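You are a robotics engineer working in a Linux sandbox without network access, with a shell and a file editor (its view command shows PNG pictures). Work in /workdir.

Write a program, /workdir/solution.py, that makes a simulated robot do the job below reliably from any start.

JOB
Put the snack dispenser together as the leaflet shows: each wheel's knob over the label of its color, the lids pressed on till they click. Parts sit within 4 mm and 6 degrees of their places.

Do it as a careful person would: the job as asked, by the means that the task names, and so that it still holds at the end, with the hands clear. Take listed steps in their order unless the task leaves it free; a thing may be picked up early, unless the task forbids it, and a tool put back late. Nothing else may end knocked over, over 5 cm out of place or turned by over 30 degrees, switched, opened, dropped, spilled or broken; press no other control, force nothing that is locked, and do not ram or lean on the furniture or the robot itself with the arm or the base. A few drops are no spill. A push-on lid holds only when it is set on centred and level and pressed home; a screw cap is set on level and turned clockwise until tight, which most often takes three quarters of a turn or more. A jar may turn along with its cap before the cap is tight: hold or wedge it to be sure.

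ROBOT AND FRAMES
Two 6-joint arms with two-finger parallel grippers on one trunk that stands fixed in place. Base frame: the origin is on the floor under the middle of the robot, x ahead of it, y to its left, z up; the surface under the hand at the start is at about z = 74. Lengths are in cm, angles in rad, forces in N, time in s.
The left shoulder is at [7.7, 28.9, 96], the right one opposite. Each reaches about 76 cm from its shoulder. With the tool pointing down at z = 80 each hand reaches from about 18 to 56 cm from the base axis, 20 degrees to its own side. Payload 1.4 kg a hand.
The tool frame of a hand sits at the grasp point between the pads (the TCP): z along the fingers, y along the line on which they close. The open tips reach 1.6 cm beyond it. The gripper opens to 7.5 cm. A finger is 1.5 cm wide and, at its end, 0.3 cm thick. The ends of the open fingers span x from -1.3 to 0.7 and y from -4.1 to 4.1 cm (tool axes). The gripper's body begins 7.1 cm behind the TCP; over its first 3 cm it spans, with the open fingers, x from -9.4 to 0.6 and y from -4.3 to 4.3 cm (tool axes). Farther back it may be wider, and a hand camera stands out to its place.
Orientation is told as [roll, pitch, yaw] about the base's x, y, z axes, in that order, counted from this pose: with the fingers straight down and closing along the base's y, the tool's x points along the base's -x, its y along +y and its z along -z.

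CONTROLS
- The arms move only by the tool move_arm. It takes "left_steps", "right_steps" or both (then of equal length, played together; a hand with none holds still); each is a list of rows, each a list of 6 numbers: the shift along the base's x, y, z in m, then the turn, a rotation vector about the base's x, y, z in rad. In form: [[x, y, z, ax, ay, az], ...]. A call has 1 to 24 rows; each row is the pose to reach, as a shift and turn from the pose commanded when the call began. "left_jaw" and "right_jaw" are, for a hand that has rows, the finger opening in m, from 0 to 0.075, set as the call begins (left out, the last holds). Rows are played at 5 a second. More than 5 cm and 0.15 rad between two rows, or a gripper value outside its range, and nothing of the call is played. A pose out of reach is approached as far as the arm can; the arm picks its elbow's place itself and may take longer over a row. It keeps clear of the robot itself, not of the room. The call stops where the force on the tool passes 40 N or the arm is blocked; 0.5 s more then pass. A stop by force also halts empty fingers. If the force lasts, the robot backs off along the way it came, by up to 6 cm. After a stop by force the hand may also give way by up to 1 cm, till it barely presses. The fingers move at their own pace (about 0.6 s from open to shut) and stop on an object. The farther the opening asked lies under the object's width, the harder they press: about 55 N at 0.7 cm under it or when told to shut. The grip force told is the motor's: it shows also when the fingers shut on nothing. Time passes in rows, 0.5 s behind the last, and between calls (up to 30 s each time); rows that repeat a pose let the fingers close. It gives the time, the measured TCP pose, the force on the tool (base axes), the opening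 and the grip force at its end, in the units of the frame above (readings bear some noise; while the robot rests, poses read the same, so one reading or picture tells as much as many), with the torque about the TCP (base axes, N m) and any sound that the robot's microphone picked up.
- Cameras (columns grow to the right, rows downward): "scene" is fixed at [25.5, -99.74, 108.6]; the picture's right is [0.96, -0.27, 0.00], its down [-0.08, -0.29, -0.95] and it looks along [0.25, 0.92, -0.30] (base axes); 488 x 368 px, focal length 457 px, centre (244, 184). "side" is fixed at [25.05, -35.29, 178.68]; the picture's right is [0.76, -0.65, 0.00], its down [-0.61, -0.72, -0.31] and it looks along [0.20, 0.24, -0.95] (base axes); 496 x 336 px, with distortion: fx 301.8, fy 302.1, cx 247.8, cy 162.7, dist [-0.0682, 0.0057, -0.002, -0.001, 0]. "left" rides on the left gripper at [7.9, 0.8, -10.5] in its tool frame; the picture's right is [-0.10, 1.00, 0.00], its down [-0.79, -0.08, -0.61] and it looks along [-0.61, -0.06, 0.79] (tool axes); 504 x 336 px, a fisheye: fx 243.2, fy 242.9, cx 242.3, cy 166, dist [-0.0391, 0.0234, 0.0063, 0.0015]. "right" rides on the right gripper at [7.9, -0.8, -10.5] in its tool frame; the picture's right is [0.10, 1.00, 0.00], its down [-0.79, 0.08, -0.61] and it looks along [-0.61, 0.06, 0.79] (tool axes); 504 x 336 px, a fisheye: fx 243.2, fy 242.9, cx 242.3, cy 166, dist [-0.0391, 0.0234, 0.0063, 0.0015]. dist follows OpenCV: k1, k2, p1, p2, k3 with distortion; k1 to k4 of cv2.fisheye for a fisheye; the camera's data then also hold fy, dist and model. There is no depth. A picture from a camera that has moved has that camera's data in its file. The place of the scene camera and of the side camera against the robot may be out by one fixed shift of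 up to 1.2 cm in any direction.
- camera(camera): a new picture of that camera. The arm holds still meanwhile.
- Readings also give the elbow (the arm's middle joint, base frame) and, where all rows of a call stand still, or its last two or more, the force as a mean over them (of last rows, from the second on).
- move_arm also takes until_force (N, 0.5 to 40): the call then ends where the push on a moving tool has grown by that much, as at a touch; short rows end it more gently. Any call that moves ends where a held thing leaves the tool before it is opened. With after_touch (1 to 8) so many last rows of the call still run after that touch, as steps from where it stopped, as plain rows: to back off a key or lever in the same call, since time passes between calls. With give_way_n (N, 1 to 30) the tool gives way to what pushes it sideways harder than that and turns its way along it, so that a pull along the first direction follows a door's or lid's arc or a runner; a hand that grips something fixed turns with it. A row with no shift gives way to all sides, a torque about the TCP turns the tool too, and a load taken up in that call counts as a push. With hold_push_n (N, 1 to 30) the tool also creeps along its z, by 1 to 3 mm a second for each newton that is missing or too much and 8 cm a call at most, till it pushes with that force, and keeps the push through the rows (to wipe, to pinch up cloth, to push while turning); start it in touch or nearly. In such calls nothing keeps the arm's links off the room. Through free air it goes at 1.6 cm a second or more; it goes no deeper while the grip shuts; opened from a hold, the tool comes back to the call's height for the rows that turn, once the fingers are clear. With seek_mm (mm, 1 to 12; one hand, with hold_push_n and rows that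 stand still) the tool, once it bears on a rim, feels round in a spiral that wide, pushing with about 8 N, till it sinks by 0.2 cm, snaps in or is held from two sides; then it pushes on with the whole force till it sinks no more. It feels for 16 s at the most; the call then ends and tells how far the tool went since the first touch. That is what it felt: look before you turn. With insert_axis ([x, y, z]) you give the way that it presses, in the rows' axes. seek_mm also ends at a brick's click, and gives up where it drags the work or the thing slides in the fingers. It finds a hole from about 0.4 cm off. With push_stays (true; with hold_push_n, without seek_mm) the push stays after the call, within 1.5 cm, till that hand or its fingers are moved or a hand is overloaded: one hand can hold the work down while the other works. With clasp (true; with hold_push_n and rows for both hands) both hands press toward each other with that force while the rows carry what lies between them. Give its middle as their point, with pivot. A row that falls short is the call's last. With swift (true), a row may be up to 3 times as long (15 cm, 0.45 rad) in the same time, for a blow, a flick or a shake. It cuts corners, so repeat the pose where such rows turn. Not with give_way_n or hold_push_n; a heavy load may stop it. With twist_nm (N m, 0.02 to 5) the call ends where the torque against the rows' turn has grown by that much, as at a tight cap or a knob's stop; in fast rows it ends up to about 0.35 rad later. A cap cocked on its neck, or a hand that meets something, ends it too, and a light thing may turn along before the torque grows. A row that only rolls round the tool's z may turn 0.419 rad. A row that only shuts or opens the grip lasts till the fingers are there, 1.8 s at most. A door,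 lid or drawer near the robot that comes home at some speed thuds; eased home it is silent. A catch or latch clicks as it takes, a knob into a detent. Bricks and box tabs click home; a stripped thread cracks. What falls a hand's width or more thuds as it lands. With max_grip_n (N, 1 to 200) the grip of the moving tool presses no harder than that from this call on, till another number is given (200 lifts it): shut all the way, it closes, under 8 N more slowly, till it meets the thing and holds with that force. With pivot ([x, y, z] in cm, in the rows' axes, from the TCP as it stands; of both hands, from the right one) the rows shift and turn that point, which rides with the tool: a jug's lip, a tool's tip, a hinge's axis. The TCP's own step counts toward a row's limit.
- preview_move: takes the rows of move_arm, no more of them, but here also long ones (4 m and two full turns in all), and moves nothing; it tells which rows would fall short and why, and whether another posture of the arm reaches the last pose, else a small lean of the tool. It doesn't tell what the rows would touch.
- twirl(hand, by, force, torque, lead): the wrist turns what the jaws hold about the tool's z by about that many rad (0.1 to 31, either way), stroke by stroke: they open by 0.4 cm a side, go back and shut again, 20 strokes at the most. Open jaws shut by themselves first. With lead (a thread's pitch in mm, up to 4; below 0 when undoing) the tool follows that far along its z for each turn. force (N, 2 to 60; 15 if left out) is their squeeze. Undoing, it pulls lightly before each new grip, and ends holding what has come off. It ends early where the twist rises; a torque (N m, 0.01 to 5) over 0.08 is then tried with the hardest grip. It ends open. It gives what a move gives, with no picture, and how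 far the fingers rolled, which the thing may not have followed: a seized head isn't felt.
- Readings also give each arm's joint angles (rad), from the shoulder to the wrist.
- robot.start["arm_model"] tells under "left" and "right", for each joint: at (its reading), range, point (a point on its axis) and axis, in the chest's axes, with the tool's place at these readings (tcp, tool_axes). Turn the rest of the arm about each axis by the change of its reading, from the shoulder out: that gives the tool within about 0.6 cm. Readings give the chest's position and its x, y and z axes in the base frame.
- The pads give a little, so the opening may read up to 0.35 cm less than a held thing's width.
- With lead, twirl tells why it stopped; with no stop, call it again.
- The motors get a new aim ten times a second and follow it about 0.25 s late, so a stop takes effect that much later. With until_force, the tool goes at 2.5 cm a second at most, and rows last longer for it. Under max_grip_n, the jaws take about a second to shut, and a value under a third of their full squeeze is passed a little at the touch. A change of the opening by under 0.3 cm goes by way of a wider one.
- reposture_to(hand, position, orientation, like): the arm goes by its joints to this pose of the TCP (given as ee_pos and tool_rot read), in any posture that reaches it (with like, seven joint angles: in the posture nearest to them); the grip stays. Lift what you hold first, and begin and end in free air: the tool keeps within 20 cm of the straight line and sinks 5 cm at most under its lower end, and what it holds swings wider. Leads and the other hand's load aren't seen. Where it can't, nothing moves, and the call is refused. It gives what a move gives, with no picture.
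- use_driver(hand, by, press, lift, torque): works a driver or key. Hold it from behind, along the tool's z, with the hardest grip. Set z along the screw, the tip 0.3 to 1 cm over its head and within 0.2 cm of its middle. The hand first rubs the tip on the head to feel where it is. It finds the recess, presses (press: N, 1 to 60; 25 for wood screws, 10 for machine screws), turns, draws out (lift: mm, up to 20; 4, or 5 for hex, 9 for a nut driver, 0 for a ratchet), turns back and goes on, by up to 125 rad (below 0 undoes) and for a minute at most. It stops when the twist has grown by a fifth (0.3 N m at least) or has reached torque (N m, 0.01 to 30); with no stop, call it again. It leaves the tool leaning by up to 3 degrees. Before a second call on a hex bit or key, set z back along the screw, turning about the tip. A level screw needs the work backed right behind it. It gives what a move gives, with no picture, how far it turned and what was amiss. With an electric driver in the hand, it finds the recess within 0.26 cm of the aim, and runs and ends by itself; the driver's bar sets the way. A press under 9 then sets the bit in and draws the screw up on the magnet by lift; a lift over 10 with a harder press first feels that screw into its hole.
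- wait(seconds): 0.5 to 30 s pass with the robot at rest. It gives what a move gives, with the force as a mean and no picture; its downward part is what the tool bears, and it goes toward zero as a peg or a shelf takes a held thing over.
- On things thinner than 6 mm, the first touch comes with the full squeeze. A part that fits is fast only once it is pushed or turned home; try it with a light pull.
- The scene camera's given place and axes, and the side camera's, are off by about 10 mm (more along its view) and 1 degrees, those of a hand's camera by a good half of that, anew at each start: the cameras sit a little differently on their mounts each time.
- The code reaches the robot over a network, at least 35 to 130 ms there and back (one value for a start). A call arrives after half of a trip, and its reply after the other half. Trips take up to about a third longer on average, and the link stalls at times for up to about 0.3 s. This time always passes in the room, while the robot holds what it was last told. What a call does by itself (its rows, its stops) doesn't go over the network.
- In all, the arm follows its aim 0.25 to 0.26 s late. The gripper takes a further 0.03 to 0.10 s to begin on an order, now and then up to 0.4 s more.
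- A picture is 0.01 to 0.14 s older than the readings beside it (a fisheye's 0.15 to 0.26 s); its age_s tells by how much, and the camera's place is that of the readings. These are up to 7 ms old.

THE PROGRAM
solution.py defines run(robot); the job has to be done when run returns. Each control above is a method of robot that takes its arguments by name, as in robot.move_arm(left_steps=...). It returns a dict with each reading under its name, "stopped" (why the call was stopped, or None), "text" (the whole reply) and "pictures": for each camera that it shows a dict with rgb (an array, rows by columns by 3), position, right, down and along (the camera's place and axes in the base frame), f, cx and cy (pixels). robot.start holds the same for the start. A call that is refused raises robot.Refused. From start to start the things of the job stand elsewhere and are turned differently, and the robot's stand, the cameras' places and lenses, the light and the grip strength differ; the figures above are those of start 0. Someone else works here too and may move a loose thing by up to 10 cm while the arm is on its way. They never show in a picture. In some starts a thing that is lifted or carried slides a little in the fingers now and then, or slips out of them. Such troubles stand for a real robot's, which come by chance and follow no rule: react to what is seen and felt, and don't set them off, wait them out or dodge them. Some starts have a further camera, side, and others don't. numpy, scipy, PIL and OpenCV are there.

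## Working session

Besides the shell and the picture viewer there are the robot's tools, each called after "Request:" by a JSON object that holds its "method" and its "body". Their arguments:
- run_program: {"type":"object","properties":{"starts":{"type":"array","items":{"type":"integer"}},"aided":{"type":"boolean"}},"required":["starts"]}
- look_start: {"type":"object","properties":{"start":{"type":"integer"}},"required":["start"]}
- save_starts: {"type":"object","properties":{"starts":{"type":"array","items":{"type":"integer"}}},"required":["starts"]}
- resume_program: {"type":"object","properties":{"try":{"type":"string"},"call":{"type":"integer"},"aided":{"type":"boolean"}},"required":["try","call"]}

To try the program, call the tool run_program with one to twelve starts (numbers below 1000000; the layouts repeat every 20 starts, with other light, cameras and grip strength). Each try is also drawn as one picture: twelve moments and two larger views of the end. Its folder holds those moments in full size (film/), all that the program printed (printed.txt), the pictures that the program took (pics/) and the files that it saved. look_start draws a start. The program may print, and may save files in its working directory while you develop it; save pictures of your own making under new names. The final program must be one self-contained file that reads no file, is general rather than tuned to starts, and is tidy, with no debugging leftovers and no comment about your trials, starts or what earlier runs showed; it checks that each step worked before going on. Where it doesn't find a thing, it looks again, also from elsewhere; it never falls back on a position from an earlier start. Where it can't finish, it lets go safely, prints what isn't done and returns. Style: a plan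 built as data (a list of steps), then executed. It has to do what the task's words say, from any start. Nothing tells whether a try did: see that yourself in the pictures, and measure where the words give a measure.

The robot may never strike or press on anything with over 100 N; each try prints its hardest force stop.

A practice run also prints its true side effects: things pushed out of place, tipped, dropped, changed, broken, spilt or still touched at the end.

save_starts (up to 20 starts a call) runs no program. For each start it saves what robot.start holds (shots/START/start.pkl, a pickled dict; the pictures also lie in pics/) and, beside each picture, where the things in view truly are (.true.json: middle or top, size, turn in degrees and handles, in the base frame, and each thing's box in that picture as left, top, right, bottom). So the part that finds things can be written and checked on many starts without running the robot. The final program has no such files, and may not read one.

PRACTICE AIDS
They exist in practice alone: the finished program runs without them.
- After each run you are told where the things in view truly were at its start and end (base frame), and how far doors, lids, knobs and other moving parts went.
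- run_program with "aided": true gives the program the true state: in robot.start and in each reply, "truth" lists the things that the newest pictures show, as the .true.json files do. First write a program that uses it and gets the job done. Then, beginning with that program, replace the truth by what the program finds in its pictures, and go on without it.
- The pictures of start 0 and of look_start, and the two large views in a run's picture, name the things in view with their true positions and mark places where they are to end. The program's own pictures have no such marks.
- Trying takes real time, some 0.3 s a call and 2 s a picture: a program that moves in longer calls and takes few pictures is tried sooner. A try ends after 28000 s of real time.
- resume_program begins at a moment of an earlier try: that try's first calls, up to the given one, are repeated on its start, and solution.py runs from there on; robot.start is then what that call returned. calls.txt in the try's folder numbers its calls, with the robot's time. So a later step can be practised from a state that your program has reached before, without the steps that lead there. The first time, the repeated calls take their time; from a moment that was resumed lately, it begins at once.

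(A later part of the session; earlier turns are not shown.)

```bash
cd /workdir/dev; cat src/4_world.py
```

```text
# --------------------------------------------------------------- world model

def variances(shift, turn):
    """A twist's covariance from its deviations in cm and degrees."""
    return np.diag(np.r_[np.broadcast_to(shift, 3), np.broadcast_to(turn, 3) * DEG] ** 2)


class Node:
    """A frame whose pose T in its parent is estimated."""
    size = 6
    slope = np.eye(6)

    def __init__(self, parent, T):
        self.parent, self.T = parent, T

    def nudge(self, step):
        self.T = twist(self.T, step)


class Chain(Node):
    """An arm's joints, read with offsets and sagging under the arm's weight."""
    size = 9

    def __init__(self, parent, hand, reading):
        self.parent, self.hand, self.reading = parent, hand, reading
        self.errors = np.r_[np.zeros(6), 0.1 * DEG, 0.1 * DEG, 0.9 * DEG]

    def offsets(self, q, errors):
        sag = errors[..., 6:] * sag_torques(q)
        return errors[..., :6] + sag @ np.eye(6)[1:4]

    def bent(self, q, errors):
        return shifted(forward(self.hand, q + self.offsets(q, errors)), -shoulder(self.hand))

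    @property
    def T(self):
        return self.bent(inverse(self.hand, self.reading), self.errors)

    @property
    def slope(self):
        here = self.T
        near = self.bent(inverse(self.hand, self.reading), self.errors + 1e-5 * np.eye(9))
        return np.array([gap(T, here) for T in near]).T / 1e-5

    def nudge(self, step):
        self.errors = self.errors + step


class Thing(Node):
    """A part. Its parent is None on the table, the tool in a hand, or the foot once it is fitted."""

    def __init__(self, kind, T):
        super().__init__(None, T)
        self.kind, self.shape = kind, SHAPES[kind]
        self.side = self.home = self.grasp = None
        self.gone = False


Arm = namedtuple('Arm', 'base chain tool camera')
Trace = namedtuple('Trace', 'kind T')
Slip = namedtuple('Slip', 'spread sunk')
Match = namedtuple('Match', 'margin fit slip')


class World:
    SLACK = variances(0.07, 0.15)
    NUDGED = variances((0.25, 0.25, 0.01), (0.1, 0.1, 2.5))
    IN_HAND = variances((0.2, 0.05, 0.2), (1, 3, 1))
    SEATED = variances(0.06, 1)

    def __init__(self, start):
        self.nodes, self.things, self.arms, self.widths = [], [], {}, {}
        self.P = np.zeros((0, 0))
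        self.table, self.greys, self.traces = None, {}, []
        for hand in SIDE:
            reading = read_pose(start, hand)
            base = self.add(Node(None, pose(p=shoulder(hand))), variances(0.7, 1.0))
            chain = self.add(Chain(base, hand, reading), np.diag(np.r_[[2.3] * 6, 0.05, 0.07, 0.5] * DEG) ** 2)
            tool = self.add(Node(chain, np.eye(4)), self.SLACK)
            mount = inv(reading) @ camera_pose(start['pictures'][hand])
            self.arms[hand] = Arm(base, chain, tool, self.add(Node(tool, mount), variances(0.45, 0.4)))
            self.widths[hand] = start[hand + '_width']

    def add(self, node, spread):
        node.span = slice(len(self.P), len(self.P) + node.size)
        self.nodes.append(node)
        self.P = block_diag(self.P, spread)
        return node

    def put(self, kind, T, spread):
        self.things.append(self.add(Thing(kind, T), spread))
        return self.things[-1]

    def forget(self, thing):
        """Drops a thing, and what is fitted to it, from the model. A trace of each stays till the search is over."""
        for other in [other for other in self.things if thing in (other, other.parent)]:
            self.traces.append(Trace(other.kind, self.where(other)))
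            self.things.remove(other)

    def last_seen(self):
        """The spots of the table over which the missing kinds were last known to be."""
        spots = {trace.kind: np.r_[trace.T[:2, 3], TABLE] for trace in self.traces}
        return [spots[kind] for kind in self.missing() if kind in spots][:2]

    def bodies(self, *but):
        return [(thing.shape.boxes, self.where(thing)) for thing in self.things if thing not in but]

    def all(self, kind):
        return [thing for thing in self.things if thing.kind == kind]

    def missing(self):
        return [kind for kind, count in PARTS.items() if len(self.all(kind)) < count and kind not in FIXTURES]

    def inland(self, points):
        """How far points lie inside the table's outline."""
        return -(points[..., :2] @ self.table[:, :2].T + self.table[:, 2]).max(-1)

    def loosen(self, node, spread):
        self.P[node.span, node.span] += spread

    def may_turn(self, node, point, degrees):
        """Allows for a turn about the upright through a point."""
        step = both_ways(self.where(node.parent)).T @ lever(self.where(node)[:3, 3] - point)[:, 5] * degrees * DEG
        self.loosen(node, np.outer(step, step))

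    def reset(self, node, parent, T, spread):
        """Gives the node a pose that owes nothing to earlier pictures."""
        node.parent, node.T = parent, T
        self.P[node.span] = self.P[:, node.span] = 0
        self.loosen(node, spread)

    def locate(self, node):
        """The node's pose in the room, and its twist per change of the state."""
        if node is None:
            return np.eye(4), np.zeros((6, len(self.P)))
        above, J = self.locate(node.parent)
        T = above @ node.T
        J = lever(T[:3, 3] - above[:3, 3]) @ J
        J[:, node.span] += both_ways(above) @ node.slope
        return T, J

    def where(self, node):
        return np.eye(4) if node is None else self.where(node.parent) @ node.T

    def between(self, node, other):
        """The node's pose, and the slope of its twist against the other node."""
        (T, J), (base, K) = self.locate(node), self.locate(other)
        return T, J - lever(T[:3, 3] - base[:3, 3]) @ K

    def hand_over(self, node, parent):
        """Changes the node's parent and keeps what is known of its pose."""
        T, J = self.between(node, parent)
        above = self.where(parent)
        change = np.eye(len(self.P))
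        change[node.span] = both_ways(above).T @ J
        self.P = change @ self.P @ change.T
        node.parent, node.T = parent, inv(above) @ T

    def update(self, A, info, pull):
        """Takes in evidence about the twist A @ state."""
        gain = self.P @ A.T @ np.linalg.inv(np.eye(len(A)) + info @ A @ self.P @ A.T)
        step = gain @ pull
        self.P = self.P - gain @ info @ A @ self.P
        self.P = (self.P + self.P.T) / 2
        for node in self.nodes:
            node.nudge(step[node.span])

    def read(self, reply):
        """Takes new readings. The farther an arm went, the less its slack is the same."""
        for hand, arm in self.arms.items():
            reading = read_pose(reply, hand)
            moved = gap(reading, arm.chain.reading)
            same = np.exp(-norm(moved[:3]) / 12 - norm(moved[3:]) / 0.6 - 0.01)
            arm.chain.reading, self.widths[hand] = reading, reply[hand + '_width']
            arm.tool.T = twist(np.eye(4), same * gap(arm.tool.T, np.eye(4)))
            self.P[arm.tool.span] *= same
            self.P[:, arm.tool.span] *= same
            self.loosen(arm.tool, (1 - same ** 2) * self.SLACK)

    def tool(self, hand):
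        return self.where(self.arms[hand].tool)

    def tool_at(self, hand, q):
        """Where the tool truly is when the joints read q."""
        arm = self.arms[hand]
        return arm.base.T @ arm.chain.bent(q, arm.chain.errors) @ arm.tool.T

    def joints(self, hand, T):
        """What the joints read when the tool truly is at T."""
        arm = self.arms[hand]
        q = true = inverse(hand, shifted(inv(arm.base.T) @ T @ inv(arm.tool.T), shoulder(hand)))
        for _ in range(3):
            q = true - arm.chain.offsets(q, arm.chain.errors)
        return np.where(true[..., 2:3] > 0.1 - KINK, q, JOINT_LOW)

    def held(self, hand):
        return next((thing for thing in self.things if thing.parent is self.arms[hand].tool), None)

    def hands(self):
        return [(hand_solid(round(self.widths[hand], 1)), self.tool(hand)) for hand in SIDE]

    def hiders(self, but=None):
        return self.hands() + [(thing.shape, self.where(thing)) for thing in self.things if thing is not but]

    def see_fingers(self, hand, view):
        arm = self.arms[hand]
        if self.widths[hand] > 1.8 and not self.held(hand):
            view.T = self.where(arm.camera)
            T, A = self.between(arm.tool, arm.camera)
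            fit = view.fit(finger_outline(round(self.widths[hand], 2)), T, A @ self.P @ A.T, [])
            if fit and fit.support > 0.55:
                self.update(A, fit.info, fit.pull)

    def slips(self, hand, thing, doubted):
        """How a thing may have moved unseen: a little; a lot, if it is doubted or held; down between these fingers."""
        spread = self.IN_HAND if thing.grasp else self.SEATED if thing.parent else self.NUDGED
        slips = [Slip(0.3 * spread, 0)] + [Slip(10 * spread, 0)] * (doubted or bool(thing.grasp))
        if thing is self.held(hand):
            spare = place(self.where(thing), thing.shape.skin)[:, 2].max() - self.tool(hand)[2, 3] + 0.6
            slips += [Slip(0.3 * spread, sunk) for sunk in (0.8, 1.6, 2.4, 3.2) if sunk < spare]
        return slips

    def see(self, hand, view, thing, slips):
        """Fits one thing and updates the state.

        The first slip holds unless it fails or, for the hand's own load, another fits much better.
        """
        camera = self.arms[hand].camera
        view.T = self.where(camera)
        T, A = self.between(thing, camera)
        known, axes, hiders = A @ self.P @ A.T, A[:, thing.span], self.hiders(thing)

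        def attempt(slip):
            fit = view.fit(thing.shape, shifted(T, -slip.sunk * UP), known + axes @ slip.spread @ axes.T, hiders)
            return Match(margin(thing, fit), fit, slip) if fit and fit.count >= 10 else Match(-np.inf, None, slip)

        best = attempt(slips[0])
        if best.fit and best.margin <= 0.2 * (thing is self.held(hand)):
            needed = best.margin + 0.9 / np.sqrt(best.fit.count) if best.margin > 0 else 0
            better = [other for other in map(attempt, slips[1:]) if other.margin > needed]
            best = max(better, key=attrgetter('margin'), default=best)
        fit, (spread, sunk) = best.fit, best.slip
        if best.margin > 0:
            if sunk:
                thing.T = inv(self.where(thing.parent)) @ shifted(T, -sunk * UP)
            if sunk or likelihood(known + axes @ spread @ axes.T, fit) > likelihood(known, fit) + 3:
                self.loosen(thing, spread)
            self.update(A, fit.info, fit.pull)
        return fit


def both_ways(T):
    return np.kron(np.eye(2), T[:3, :3])


def likelihood(spread, fit):
    M = np.eye(6) + fit.info @ spread
    return 0.5 * fit.pull @ spread @ np.linalg.solve(M, fit.pull) - 0.5 * np.linalg.slogdet(M)[1]


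def margin(thing, fit):
    """By how much more of a thing's edges were found than chance would give. Long straight edges match easily."""
    return fit.support - (0.47 if thing.kind in ('foot', 'bridge', 'block') else 0.36) - 0.9 / np.sqrt(fit.count)
```

```bash
cd /workdir/dev; cat src/8_job.py | sed -n 1,340p
```

```text
# -------------------------------------------------------------------- skills

ORDER = list(SEATS)
BOLDEST = ['foot', 'bridge', 'block', 'lid', 'canister', 'chute', 'green', 'orange', 'leg', 'leaflet']
GOOD_SITE, OPEN_SPOT, SITE_ROOM = (41, 0), (45, 30), [[both(15), both(9), (0, 30)]]
Move = namedtuple('Move', 'cost thing hand grasp to')
COST = attrgetter('cost')

# Poses of the left hand (point, heading, tilt, roll) from which its camera sees the table; the right one mirrors them.
OVERVIEW = [((37, 14, 102), -0.5, 17, 0), ((47, 16, 100), -0.35, 20, -0.5), ((47, 36, 100), 0.1, 20, 0.5),
            ((34, 42, 98), -1.1, 3, 0), ((30, 30, 97), 0.05, 2, 0)]
PARKED = ((27, 48, 100), 0.6, 10, 0)


def mirrored(hand, point, heading, tilt, roll):
    k = SIDE[hand]
    return tool_pose(np.multiply(point, (1, k, 1)), k * heading, tilt * DEG, k * roll)


class Scout(Mover):
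    """Knows which parts are where, and which of them are fitted."""

    def __init__(self, robot):
        super().__init__(robot)
        self.labels, self.clicked, self.handled = {}, set(), False

    @property
    def foot(self):
        return self.world.all('foot')[0]

    def fitted(self, kind=None):
        return [thing for thing in self.world.things if thing.side is not None and kind in (None, thing.kind)]

    def unfitted(self):
        return [NAMES[kind] for kind in ORDER for _ in range(PARTS[kind] - len(self.fitted(kind)))]

    def loose(self, *kinds):
        return [thing for thing in self.world.things if thing.side is None and thing.kind in kinds]

    def in_sight(self):
        """The things that pictures can check. A wheel under a canister is mostly hidden, and cannot come out."""
        covered = [part.side for part in self.fitted('canister')]
        return [thing for thing in self.world.things if thing.kind not in self.labels or thing.side not in covered]

    def sides(self, kind):
        """The seats of a kind that are still empty."""
        every = [0] if kind == 'bridge' else [-1, 1] if PARTS[kind] == 2 else [self.labels[kind]]
        return [side for side in every if side not in [part.side for part in self.fitted(kind)]]

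    def supports(self, kind, side):
        into = SEATS[kind].into
        if into == 'foot':
            return self.world.all('foot')
        return [part for part in self.fitted(into) if part.side * side >= 0]

    def home(self, thing, side):
        """The seat's pose in the foot's frame, if the thing sits in it."""
        T = inv(self.world.where(self.foot)) @ self.world.where(thing)
        home = min([seat_pose(thing.kind, side) @ turn for turn in SEATS[thing.kind].turns],
                   key=lambda seat: norm(gap(T, seat)[3:]))
        error = gap(T, home)
        spins = thing.kind == 'leg' or thing.kind in self.labels
        sits = norm(error[:2]) < 0.8 and error[2] < 0.45 and (spins or norm(error[3:]) < 6 * DEG)
        return home if sits and (thing.kind != 'lid' or side in self.clicked) else None

    def look(self, hand, *doubted, among=None):
        """Takes a picture and gives the things that it confirms. Doubted things are sought farther round."""
        world, view, seen = self.world, self.picture(hand), []
        world.see_fingers(hand, view)
        for thing in sorted(among or world.things, key=lambda t: (t.grasp is not None, BOLDEST.index(t.kind))):
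            if thing.kind == 'leaflet':
                continue
            fit = world.see(hand, view, thing, world.slips(hand, thing, thing in doubted))
            if fit and margin(thing, fit) > 0:
                seen.append(thing)
                thing.gone = False
            elif fit and not thing.parent:
                tones = view.sample(place(thing.T, thing.shape.body), world.hiders(thing))[1]
                thing.gone |= len(tones) > 40 and likeness(tones - world.greys[hand], 'table').mean() > 0.7
        return seen

    def park(self, hand):
        T = mirrored(hand, *PARKED)
        if norm(gap(T, self.world.tool(hand))[:3]) > 4:
            self.travel(hand, T, None if self.world.held(hand) else 3.0)

    def sight(self, hand, point):
        return point - self.world.where(self.world.arms[hand].camera)[:3, 3]

    def watch(self, hand, point, across=np.zeros(3)):
        """Brings a free hand's camera to bear on a point, if it can."""
        T = self.planner.vantage(hand, point, across)
        if T is not None:
            self.travel(hand, T, 3.0)
        return T is not None

    def shots(self, overview, points):
        """Pictures by both hands: from the overview poses that have room, and of each point from two sides."""
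        world, shots = self.world, []

        def shoot(hand):
            view = self.picture(hand)
            world.see_fingers(hand, view)
            shots.append(Shot(hand, view, self.reply))

        for hand in sorted(SIDE, key=lambda h: -SIDE[h] * world.tool(h)[1, 3]):
            self.park(hand)
        for hand in SIDE:
            shoot(hand)
            for stand in overview:
                T = self.planner.roomy(hand, mirrored(hand, *stand))
                if T is not None:
                    self.travel(hand, T, 3.0)
                    shoot(hand)
            for point, second in product(points, (0, 1)):
                if SIDE[hand] * point[1] > -25 and self.watch(hand, point, second * self.sight(hand, point)):
                    shoot(hand)
            self.park(hand)
        return shots

    def likely(self, kind):
        """Poses at which a missing thing is sought first: where it was, its seats and, for a leg, the packing block."""
        poses = [trace.T for trace in self.world.traces if trace.kind == kind][-2:]
        if kind == 'leg':
            poses += [block.T @ pose(p=(x, 0, 0.4)) for block in self.world.all('block') for x in both(3.5)]
        if kind in SEATS and self.world.all('foot'):
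            poses += [self.foot.T @ seat_pose(kind, side) for side in self.sides(kind) if self.supports(kind, side)]
        return poses

    def survey(self):
        """Finds the missing things and checks the known ones, if need be from further places."""
        world, first = self.world, self.world.table is None
        overview, spots = self.shots(OVERVIEW, world.last_seen()), []
        for least in (0.07, 0.05, 0.03, 0.03):
            finder, known = Finder(world, overview + (spots and self.shots([], spots))), self.in_sight()
            if first:
                finder.learn_table()
            self.seek(finder, least)
            finder.check(known)
            if not set(known) <= set(world.things):
                self.seek(finder, least)
            if first:
                finder.learn_table()
            spots = finder.strange_spots()[:3] if world.missing() else []
            world.read(self.reply)
            if not spots:
                return world.traces.clear()
        raise NotFound('not found: ' + ', '.join(NAMES[kind] for kind in world.missing()))

    def seek(self, finder, least):
        """Takes the clear finds first. Once parts have been handled, they may also have fallen."""
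        def find_all(guesses, least):
            for kind, count in PARTS.items():
                while len(self.world.all(kind)) < count and self.find(finder, kind, guesses(kind), least):
                    pass

        find_all(finder.by_colour, 0.09)
        if self.handled and self.world.missing():
            find_all(partial(finder.by_edges, spots=self.world.last_seen() + finder.strange_spots()), least)
        find_all(finder.by_colour, 0.04)

    def find(self, finder, kind, guesses, least):
        thing = finder.find(kind, self.likely(kind), guesses, least)
        if thing and kind == 'foot':
            unturned = any(trace.kind == kind and norm(gap(trace.T, thing.T)[3:]) < 0.3 for trace in self.world.traces)
            labels = finder.labels(thing) or unturned and self.labels
            if not labels:
                self.world.things.remove(thing)
                return False
            self.labels = labels
        for side in self.sides(kind) if thing and kind in SEATS and self.world.all('foot') else []:
            if self.supports(kind, side) and self.home(thing, side) is not None:
                thing.side, thing.home = side, self.home(thing, side)
                self.world.hand_over(thing, self.foot)
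        return thing is not None


class Handler(Scout):
    """Picks things up and lets go of them."""

    def grip(self, hand, thing, grasp):
        world = self.world
        if any(other.gone for other in world.things):
            raise Trouble('a thing is not where it was')
        self.park(OTHER[hand])
        self.travel(hand, way_out(world.where(thing) @ grasp.T, BACK_OFF), grasp.opening)
        outside, self.handled = world.tool(hand), True
        try:
            self.close_in(hand, thing, grasp)
        except Trouble:
            self.planner.failures[hand, id(grasp)] += 2
            self.jaw(hand, grasp.opening)
            self.slide(hand, outside, 0.7)
            world.forget(thing)
            raise
        world.hand_over(thing, world.arms[hand].tool)
        world.loosen(thing, variances((0.12, 0.2, 0.12), 2.5))
        thing.grasp = grasp

    def close_in(self, hand, thing, grasp):
        """Nears a thing in stages, with a look before each, and shuts the fingers on it."""
        world, planned, name = self.world, self.world.where(thing), NAMES[thing.kind]
        for distance in (2.2, 0, None):
            seen = thing in self.look(hand, thing) or distance is None and not thing.gone
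            if not seen or norm(gap(world.where(thing), planned) * [1, 1, 1, 6, 6, 6]) > 1.5:
                raise Trouble('the %s is not where it was' % name)
            if distance is None:
                self.settle(hand, world.where(thing) @ grasp.T)
            elif not self.slide(hand, way_out(world.where(thing) @ grasp.T, distance), 0.6, until_force=20):
                raise Trouble('the hand met something at the %s' % name)
        if abs(self.jaw(hand, 0) - grasp.width) > 0.6:
            raise Trouble('the hand missed the %s' % name)

    def lift(self, hand, thing, grasp):
        """Grips a thing and raises it, farther if it slides in the fingers."""
        self.grip(hand, thing, grasp)
        height = self.world.where(thing)[2, 3] + LIFT
        for _ in range(2):
            lacking = height - self.world.where(thing)[2, 3]
            if lacking > 1:
                self.slide(hand, shifted(self.world.tool(hand), lacking * UP), 0.6)
                self.check_hold(hand, self.look(hand))

    def check_hold(self, hand, seen):
        """The fingers' opening tells whether they hold a thing; for a thin wall the pictures have to."""
        thing = self.world.held(hand)
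        if self.world.widths[hand] < max(thing.grasp.width - 1.2, 0.08 * (thing not in seen)):
            self.lose(hand)

    def let_go(self, hand, parent, T, spread):
        """Opens the hand and draws it back; the thing is then expected at T in its new parent."""
        world, thing = self.world, self.world.held(hand)
        opening, thing.grasp = thing.grasp.opening, None
        world.reset(thing, parent, T, spread)
        self.jaw(hand, opening)
        self.back_off(hand)

    def set_down(self, hand, T):
        world, thing = self.world, self.world.held(hand)
        self.travel(hand, shifted(T, LIFT * UP) @ inv(thing.T))
        self.check_hold(hand, self.look(hand))
        if self.slide(hand, shifted(T, 0.8 * UP) @ inv(thing.T), 0.5, until_force=25):
            self.settle(hand, shifted(T, 0.8 * UP) @ inv(thing.T), upright=0.3)
            self.slide(hand, shifted(T, -0.25 * UP) @ inv(thing.T), 0.25, until_force=15)
        self.rest(hand, T)

    def rest(self, hand, T):
        """Lets go of a thing that rests on the table much as at T."""
        thing = self.world.held(hand)
        self.let_go(hand, None, twist(T, gap(self.world.where(thing), T) * [1, 1, 0, 0, 0, 1]), 4 * self.world.NUDGED)
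        if thing not in self.look(hand, thing):
            thing.gone = True

    def stroke(self, hand, thing, tools):
        """Goes down beside a thing with shut fingers and pushes it."""
        self.park(OTHER[hand])
        self.travel(hand, way_out(tools[0], BACK_OFF), 0)
        self.look(hand, thing)
        if self.slide(hand, tools[0], 0.5, until_force=15):
            self.slide(hand, tools[1], 0.5, until_force=25)
            thing.T = shifted(thing.T, (self.world.tool(hand) - tools[0])[:3, 3] * [0.8, 0.8, 0])
        self.back_off(hand)

    def free_hands(self):
        """Puts what the hands hold back on the table."""
        for hand in SIDE:
            thing = self.world.held(hand)
            if thing and thing.kind == 'foot':
                self.rest(hand, on_table(pose(), 0, 0, yaw_of(self.world.where(thing))))
            elif thing:
                self.check_hold(hand, [thing])
                self.put_back(hand, thing)

    def withdraw(self):
        """Leaves the hands empty and out of the way, as far as that can be done."""
        for action in [self.free_hands] * 2 + [partial(self.park, hand) for hand in SIDE]:
            try:
                action()
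            except Trouble as trouble:
                print('Trouble:', trouble)

    def put_back(self, hand, thing):
        here, held = self.world.where(thing), [thing.grasp._replace(T=inv(thing.T))]
        if self.planner.gap_at(hand, self.world.tool(hand)) < 0.5:
            self.slide(hand, shifted(self.world.tool(hand), LIFT * UP), 0.5)
        self.park(OTHER[hand])
        spots, others = self.planner.spots(thing, [], 300), self.planner.bodies(thing)
        costs = [self.planner.costs(hand, held, T, LIFT, others)[0] + norm(gap(T, here)[:3]) / 15 + 3 * (T[2, 2] < 0.9)
                 for T in spots]
        if not np.isfinite(costs).any():
            raise Trouble('no room to put down the %s' % NAMES[thing.kind])
        self.set_down(hand, spots[np.argmin(costs)])


class Builder(Handler):
    """Chooses how to carry out each step, and does it."""

    def seat(self, kind, side):
        """A part's place in the foot's frame, following how the parts under it sit."""
        T = seat_pose(kind, side)
        below = [part for part in self.supports(kind, side) if part.parent]
        if not below:
            return T
        mouths = np.array([[part.home[0, 3] or T[0, 3], 0, T[2, 3] + SEATS[kind].depth] for part in below])
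        moves = [part.T @ inv(part.home) for part in below]
        shifts = np.array([place(move, [mouth])[0] - mouth for move, mouth in zip(moves, mouths)])
        yaw = yaw_of(moves[0]) if len(below) == 1 else np.diff(shifts[:, 1])[0] / np.diff(mouths[:, 0])[0]
        return twist(T, np.r_[np.clip(shifts.mean(0)[:2], -0.3, 0.3), 0, 0, 0, np.clip(yaw, -0.04, 0.04)])

    def built_before(self, kind, F):
        """The foot at F, with the parts that go on before this kind."""
        return [(self.foot.shape.boxes, F)] + [
            (SHAPES[earlier].boxes, F @ seat_pose(earlier, side)) for earlier in ORDER[:ORDER.index(kind)]
            for side in self.sides(earlier) + [part.side for part in self.fitted(earlier)]]

    def left_lying(self, thing):
        """The other things that will still be on the table when this one is fitted."""
        later = self.loose(*FIXTURES, *ORDER[ORDER.index(thing.kind):])
        return [(other.shape.boxes, self.world.where(other)) for other in later if other is not thing]

    def seat_costs(self, hand, thing, side, F, grasps=None):
        mates = self.built_before(thing.kind, F)
        mates += [(part.shape.boxes, F @ part.T) for part in self.fitted(thing.kind)]
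        grasps = grasps or GRASPS[thing.kind]
        return self.planner.seat_costs(hand, thing.kind, side, F, grasps, self.left_lying(thing), mates)

    def onward(self, thing, F, sides=None):
        """Each hand's grasp costs for seating a thing."""
        return {hand: np.min([self.seat_costs(hand, thing, side, F)[0] for side in sides or self.sides(thing.kind)], 0)
                for hand in SIDE}

    def direct(self, thing, onward, others=None, T=None):
        """The best single grasp from the table to the seat."""
        costs = {hand: onward[hand] + self.planner.pick_costs(hand, thing, T, np.isfinite(onward[hand]), others)
                 for hand in SIDE}
        hand = min(SIDE, key=lambda h: costs[h].min())
        return Move(costs[hand].min(), thing, hand, GRASPS[thing.kind][costs[hand].argmin()], None)
```

```bash
cd /workdir/dev; cat src/8_job.py | sed -n 340,660p; cat src/9_main.py
```

```text
    def righting_cost(self, thing, T):
        """How hard it is to get a grasp by which a thing that lies at T can be stood up."""
        if T[2, 2] > 0.9:
            return 0
        upright = np.array([g.T[2, 2] < -0.1 for g in GRASPS[thing.kind]])
        return 10 + min(20, *[self.planner.pick_costs(hand, thing, T, upright).min() for hand in SIDE])

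    def aside(self, thing, F, sides=None, avoid=()):
        """The best way to set a thing down where it can later be taken to its seat, with the foot at F."""
        planner, best = self.planner, Move(np.inf, thing, None, None, None)
        picks = {hand: planner.pick_costs(hand, thing) for hand in SIDE}
        if not np.isfinite(list(picks.values())).any():
            return best
        onward, here = self.onward(thing, F, sides), self.world.where(thing)
        later = self.built_before(thing.kind, F) + self.left_lying(thing)
        for k, T in enumerate(planner.spots(thing, [(SITE_ROOM, F), *avoid], 900)):
            if k > 200 and best.cost < 12:
                break
            cost = self.direct(thing, onward, later, T).cost
            if cost > 20 and best.cost > 20:
                cost = min(cost, 20 + norm((T - F)[:3, 3]) / 5 + self.righting_cost(thing, T))
            cost += norm(gap(T, here)[:3]) / 40
            for hand in SIDE:
                puts = cost + picks[hand] + planner.pick_costs(hand, thing, T, cost + picks[hand] < best.cost)
                if puts.min() < best.cost:
                    best = Move(puts.min(), thing, hand, GRASPS[thing.kind][puts.argmin()], T)
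        return best

    def make_room(self, things):
        """Moves away one of the fewest parts that keep the hands from one of these things."""
        for count, thing in product((1, 2, 3), things):
            near = [other for other in self.loose(*ORDER[1:]) if 0 < norm((thing.T - other.T)[:3, 3]) < 25]
            for blockers in combinations(near, count):
                if np.isfinite([self.planner.pick_costs(hand, thing, without=blockers) for hand in SIDE]).any():
                    room = [([[both(16), both(16), (0, 30)]], on_table(pose(), *thing.T[:2, 3], 0))]
                    move = min([self.aside(other, self.foot.T, avoid=room) for other in blockers], key=COST)
                    if np.isfinite(move.cost):
                        return self.carry_out(move)
        self.shove(things)

    def pushes(self, thing):
        """The straight pushes that take a thing clear of others, with the tool's poses at both ends."""
        planner, T = self.planner, self.world.where(thing)
        skin, others = place(T, thing.shape.skin), planner.bodies(thing)
        under = np.r_[place(T, [thing.shape.middle])[0, :2], max(skin[:, 2].min(), TABLE)]
        for heading, run in product(AROUND, (3, 6, 10, 15, 21)):
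            frame = pose(rz(heading * DEG), under)
            way, (along, aside, _) = frame[:3, 0], place(inv(frame), skin).T
            gaps = Obstacles(others).clearance(skin + np.linspace(0, run, 2 + run)[:, None, None] * way, 0)
            if gaps.min() < min(gaps[0], 0.5) - 0.3 or self.world.inland(skin + run * way).min() < 2:
                continue
            ends = [shifted(frame, (along[abs(aside) < 1.5].min() + ahead) * way) for ahead in (-1.6, run - 0.4)]
            then = min(*[planner.pick_costs(hand, thing, shifted(T, run * way)).min() for hand in SIDE],
                       30 + norm(abs(under + run * way)[:2] - OPEN_SPOT))
            for hand in SIDE:
                costs = planner.costs(hand, PUSHES, ends[0], 0, others, [(thing.shape.boxes, T)])
                for U in np.linspace(*ends, 3 + run // 4)[1:]:
                    costs += planner.costs(hand, PUSHES, U, 0, [], others, np.isfinite(costs))
                push = PUSHES[costs.argmin()]
                yield Move(costs.min() / 8 + then + run / 4 - gaps[-1], thing, hand, push, ends @ push.T)

    def shove(self, things):
        """Pushes one of the things along with shut fingers. Where it ends up is left to the next survey."""
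        move = min(chain(*map(self.pushes, things)), key=COST, default=None)
        if move is None or not np.isfinite(move.cost):
            raise Trouble('no way to get at the %s' % NAMES[things[0].kind])
        self.stroke(move.hand, move.thing, move.to)
        self.world.forget(move.thing)
        raise Trouble('the %s had to be pushed clear' % NAMES[move.thing.kind])

    def carry_out(self, move):
        if not np.isfinite(move.cost):
            return self.make_room([move.thing])
        self.lift(move.hand, move.thing, move.grasp)
        self.set_down(move.hand, move.to)

    def clear_foot(self):
        """Takes away the loose parts that lie on or against the foot."""
        built = Obstacles([(part.shape.boxes, self.world.where(part)) for part in [self.foot] + self.fitted()])
        for thing in self.loose(*ORDER):
            if built.clearance(place(thing.T, thing.shape.skin)[None], 0) < 0.6:
                self.carry_out(self.aside(thing, self.foot.T))

    def gather(self):
        """Fetches the parts that the hands could not get at once the dispenser stands before them."""
        F = self.world.where(self.foot)
        for thing in sorted(self.loose(*ORDER[2:]), key=lambda t: t.T[0, 3]):
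            following = ORDER[min(ORDER.index(thing.kind) + 1, len(ORDER) - 1)]
            later = self.built_before(following, F) + self.left_lying(thing)
            now, then = [min(self.planner.pick_costs(hand, thing, others=others).min() for hand in SIDE)
                         for others in (None, later)]
            if then > now + 2:
                self.carry_out(self.aside(thing, F))

    def site_cost(self, F):
        """How hard the parts are to seat with the foot at F."""
        others = [(thing.shape.boxes, self.world.where(thing)) for thing in self.loose(*FIXTURES)]

        def cost(kind, side, beside=()):
            mates = self.built_before(kind, F) + [(SHAPES[kind].boxes, F @ seat_pose(kind, s)) for s in beside]
            near = max(SIDE, key=lambda h: SIDE[h] * sum(self.world.where(t)[1, 3] for t in self.world.all(kind)))
            seat, least = SEATS[kind], np.inf
            for hand, extra in ((near, 0), (OTHER[near], 4)):
                for turn in seat.turns if kind in self.labels else seat.turns[:1]:
                    if least > extra + 1:
                        costs = self.planner.costs(hand, GRASPS[kind], F @ seat_pose(kind, side) @ turn,
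                                                   seat.depth + HOVER, others, mates)
                        least = min(least, extra + (costs + [g.cost for g in GRASPS[kind]]).min())
            return least

        total = 0.0
        for kind in ORDER[::-1]:
            sides = self.sides(kind)
            if np.isfinite(total):
                total += (cost(kind, sides[0]) if len(sides) == 1 else
                          min(cost(kind, first) + cost(kind, -first, [first]) for first in sides))
        return total

    @cached_property
    def site_costs(self):
        return np.array([min(30, self.site_cost(on_table(pose(), *GOOD_SITE, yaw * DEG))) for yaw in AROUND])

    def sweep(self, path):
        """The loose things that the foot would meet on a path, or None if it cannot go there."""
        world, skin = self.world, self.foot.shape.skin
        rim = place(path, skin[(skin[:, 2] == 0) & (abs(skin[:, :2]) > (12, 6)).any(1)])
        inland = world.inland(rim).min(1)
        if inland.min() < min(-1, inland[0] - 0.3) or inland[-1] < min(0, inland[0]):
            return None
        met = []
        for thing in self.loose(*FIXTURES, *ORDER):
            gaps = Obstacles([(thing.shape.boxes, world.where(thing))]).clearance(rim, 0)
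            if gaps.min() < min(1.6, gaps[0] - 0.3):
                if thing.kind in (*FIXTURES, 'leg'):
                    return None
                met.append(thing)
        return met

    def drag(self, F, swing, cleared):
        """The best way to make a swing from F, once the cleared things are gone."""
        path, grasps = F @ swing.path, GRASPS['foot']
        others = self.planner.bodies(self.foot, *cleared)
        costs = {hand: np.array([g.cost / 4 if g.T[0, 3] * swing.end > 0 else np.inf for g in grasps]) for hand in SIDE}
        for hand, T in product(SIDE, path[[0, -1, 4, 2, 6]]):
            costs[hand] += self.planner.costs(hand, grasps, T, 0, others, only=np.isfinite(costs[hand])) / 10
        hand = min(SIDE, key=lambda h: costs[h].min())
        return Move(costs[hand].min(), self.foot, hand, grasps[costs[hand].argmin()], path)

    def plan_site(self):
        """The first of up to two drags to a better site, with the things in its way and all poses to come."""
        start = self.world.where(self.foot)
        least, best = self.site_cost(start) - 1, None
        if least < self.site_costs.min() + 2:
            return None
        ends = np.array([swing.path[-1] for swing in SWINGS])
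        sites = (start @ ends)[:, None] @ np.r_[[pose()], ends]
        efforts = np.array([swing.cost for swing in SWINGS])
        efforts = efforts[:, None] + np.r_[0, efforts]
        hopes = efforts + 0.5 * np.maximum(norm(sites[..., :2, 3] - GOOD_SITE) - 3, 0) + np.interp(
            np.arctan2(sites[..., 1, 0], sites[..., 0, 0]), np.radians(AROUND), self.site_costs, period=2 * np.pi)
        firsts, judged = {}, 0
        for k in np.argsort(hopes, None):
            i, j = np.unravel_index(k, hopes.shape)
            if hopes[i, j] + 0.5 > least or judged > 25 and best:
                break
            if i not in firsts:
                met = self.sweep(start @ SWINGS[i].path)
                firsts[i] = met, met is not None and self.drag(start, SWINGS[i], met)
            met, first = firsts[i]
            if not first or not np.isfinite(first.cost):
                continue
            onward = first.to[-1] @ SWINGS[j - 1].path if j else first.to[-1:]
            later = self.sweep(onward)
            if later is None:
                continue
            cost = first.cost + 1.5 * len(set(met + later))
            if j and hopes[i, j] + cost < least:
                cost += self.drag(first.to[-1], SWINGS[j - 1], met + later).cost
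            if hopes[i, j] + cost < least:
                judged += 1
                cost += efforts[i, j] + self.site_cost(sites[i, j])
                if cost < least:
                    least, best = cost, (first, met, np.r_[first.to, onward])
        return best

    def place_foot(self):
        """Walks the foot, by one socket and then the other, to where the arms can build on it."""
        world, foot = self.world, self.foot
        for _ in range(0 if self.fitted() else 5):
            plan = self.plan_site()
            if plan is None:
                return
            move, met, poses = plan
            for thing in met:
                self.carry_out(self.aside(thing, poses[-1], avoid=[(SITE_ROOM, T) for T in poses[::2]]))
            self.grip(move.hand, foot, move.grasp)
            for k, tool in enumerate(move.to[1:] @ inv(foot.T)):
                free = self.slide(move.hand, tool, 0.8, until_force=25)
                if k % 2 or not free:
                    world.may_turn(foot, world.tool(move.hand)[:3, 3], 4)
                    self.look(move.hand)
                if not free:
                    break
            self.rest(move.hand, move.to[-1])

    def next_side(self, kind):
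        """Of two empty seats, the one that a part in the other would hinder most."""
        F = self.world.where(self.foot)
        hand = max(SIDE, key=lambda h: SIDE[h] * sum(self.world.where(t)[1, 3] for t in self.loose(kind)))

        def hindered(side):
            mates = self.built_before(kind, F) + [(SHAPES[kind].boxes, F @ seat_pose(kind, -side))]
            return self.planner.seat_costs(hand, kind, side, F, GRASPS[kind], [], mates)[0].min()
        return max(self.sides(kind), key=hindered)

    def fit_all(self, kind):
        while self.sides(kind):
            self.fit(kind)

    def fit(self, kind):
        """Puts a loose part into its seat, by way of the table if one grasp will not do."""
        side = self.next_side(kind)
        if any(part.side * side >= 0 and part.kind in ORDER[ORDER.index(kind) + 1:] for part in self.fitted()):
            raise Trouble('the place of the %s is built over' % NAMES[kind])
        for _ in range(7):
            F, things = self.world.where(self.foot), self.loose(kind)
            move = min([self.direct(thing, self.onward(thing, F, [side])) for thing in things], key=COST)
            if move.cost > (30 if kind == 'leg' else 6):
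                detour = min([self.aside(thing, F, [side]) for thing in things], key=COST)
                if detour.cost + 2 < move.cost:
                    self.carry_out(detour)
                    continue
            if np.isfinite(move.cost):
                self.lift(move.hand, move.thing, move.grasp)
                return self.insert(move.hand, side)
            self.make_room(things)
        raise Trouble('no way to bring the %s to its place' % NAMES[kind])

    def best_turn(self, hand, side):
        """Of the turns in which the held part may sit, the easiest for the grip as it is, or else as it was planned."""
        thing, F = self.world.held(hand), self.world.where(self.foot)
        for grasp in (thing.grasp._replace(T=inv(thing.T)), thing.grasp):
            cost, turn = self.seat_costs(hand, thing, side, F, [grasp])
            if np.isfinite(cost[0]):
                return SEATS[thing.kind].turns[turn[0]]
        raise Trouble('the %s cannot be fitted from this grip' % NAMES[thing.kind])

    def insert(self, hand, side):
        """Carries the held part over its seat, leads it in under both cameras and lets go."""
        world, thing = self.world, self.world.held(hand)
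        kind, seat, other = thing.kind, SEATS[thing.kind], OTHER[hand]
        turn = self.best_turn(hand, side)

        def tool_for(stage):
            return world.where(self.foot) @ self.seat(kind, side) @ stage @ turn @ inv(thing.T)

        def height():
            return (inv(world.where(self.foot)) @ world.where(thing))[2, 3] - seat.z

        def observe():
            seen = sum([self.look(eye, self.foot) for eye in eyes], [])
            self.check_hold(hand, seen)
            if thing not in seen:
                raise Trouble('the %s has shifted in the hand' % NAMES[kind])
            if not set(seen) & {self.foot, *self.fitted()}:
                raise Trouble('the dispenser is not where it was')

        mouth = place(world.where(self.foot) @ seat_pose(kind, side), [seat.depth * UP])[0]
        self.travel(hand, tool_for(pose(p=(seat.depth + HOVER) * UP)))
        eyes = [hand] + [other] * self.watch(other, mouth, self.sight(hand, mouth))
        observe()
        for attempt, deeper in enumerate((0, 0, 0.22, -0.22)):
            T = world.where(self.foot) @ self.seat(kind, side)
            way = ways_in(kind, side)[self.planner.entry_costs(hand, kind, side, T, turn @ inv(thing.T)).argmin()]
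            way = shifted(way, deeper * unit(self.sight(hand, mouth) * [1, 1, 0]) @ T[:3, :3])
            self.slide(hand, tool_for(way[0]), 0.5)
            if attempt:
                world.loosen(self.foot, 0.2 * world.NUDGED)
                eyes = [hand] + [other] * self.watch(other, mouth, self.sight(other, mouth))
            observe()
            self.settle(hand, tool_for(way[0]), thing.T[:3, 3], 0.3)
            above = self.aims[hand]
            self.sounds.clear()
            self.creep(hand, [tool_for(stage) for stage in way], thing.T[:3, 3])
            for _ in range(4 * (kind == 'lid')):
                if height() < 0.6 and not self.heard_click():
                    self.creep(hand, [tool_for(pose()), tool_for(pose(p=-0.3 * UP))], thing.T[:3, 3])
            world.loosen(thing, 0.3 * world.IN_HAND)
            self.look(hand, among=[thing])
            if self.heard_click() if kind == 'lid' else height() < 0.4:
                break
            self.shift(hand, gap(above, self.aims[hand]), 0.5)
        else:
            raise Trouble('the %s does not go in' % NAMES[kind])
        if kind == 'lid':
            self.clicked.add(side)
        thing.side, thing.home = side, seat_pose(kind, side) @ turn
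        self.let_go(hand, self.foot, self.seat(kind, side) @ turn, world.SEATED)
        seen = sum([self.look(eye, thing) for eye in eyes], [])
        if kind != 'lid' and self.home(thing, side) is None:
            world.forget(thing)
        if thing not in seen or thing not in world.things:
            raise Trouble('the %s is not seen to sit in its place' % NAMES[kind])

    def heard_click(self):
        return any(word in sound for sound in self.sounds for word in ('snap', 'click'))

    def inspect(self):
        """Looks at the finished dispenser from several sides."""
        middle, things = self.world.where(self.foot)[:3, 3] + 16 * UP, self.in_sight()
        Finder(self.world, self.shots([], [middle])).check(things)
        self.world.read(self.reply)
        for thing in self.fitted():
            if thing in things and thing.kind != 'lid' and self.home(thing, thing.side) is None:
                self.world.forget(thing)
        if self.world.missing():
            raise Trouble('not in place: ' + ', '.join(NAMES[kind] for kind in self.world.missing()))


# ---------------------------------------------------------------------- plan

Step = namedtuple('Step', 'goal action arguments')
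PLAN = [Step('clear the foot', Builder.clear_foot, ()),
        Step('bring the foot within reach', Builder.place_foot, ()),
        Step('fetch the parts from behind it', Builder.gather, ()),
        Step('stand the legs in the sockets', Builder.fit_all, ('leg',)),
        Step('set the bridge on the pegs', Builder.fit_all, ('bridge',)),
        Step('set the chutes into the bridge', Builder.fit_all, ('chute',)),
        Step('fit the orange wheel over its label', Builder.fit_all, ('orange',)),
        Step('fit the green wheel over its label', Builder.fit_all, ('green',)),
        Step('set the canisters on the chutes', Builder.fit_all, ('canister',)),
        Step('press on the lids', Builder.fit_all, ('lid',)),
        Step('check the dispenser', Builder.inspect, ())]
TRIES_PER_STEP = 6


def execute(builder, plan):
    """Does the steps in order. After trouble it looks round afresh and goes through them again.

    Gives the steps that are left undone.
    """
    troubles = Counter()
    while True:
        done = 0
        try:
            builder.free_hands()
            builder.survey()
            for step in plan:
                step.action(builder, *step.arguments)
                done += 1
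            return []
        except Trouble as trouble:
            print('Trouble:', trouble)
            troubles[done] += trouble.tries
            if troubles[done] >= TRIES_PER_STEP:
                return plan[max(troubles):]


def run(robot):
    builder = Builder(robot)
    undone = execute(builder, PLAN)
    builder.withdraw()
    if undone:
        print('Not done:', '; '.join(step.goal for step in undone))
        print('Parts not seen in their places:', ', '.join(builder.unfitted()) or 'none')
    else:
        print('The dispenser is assembled.')
```

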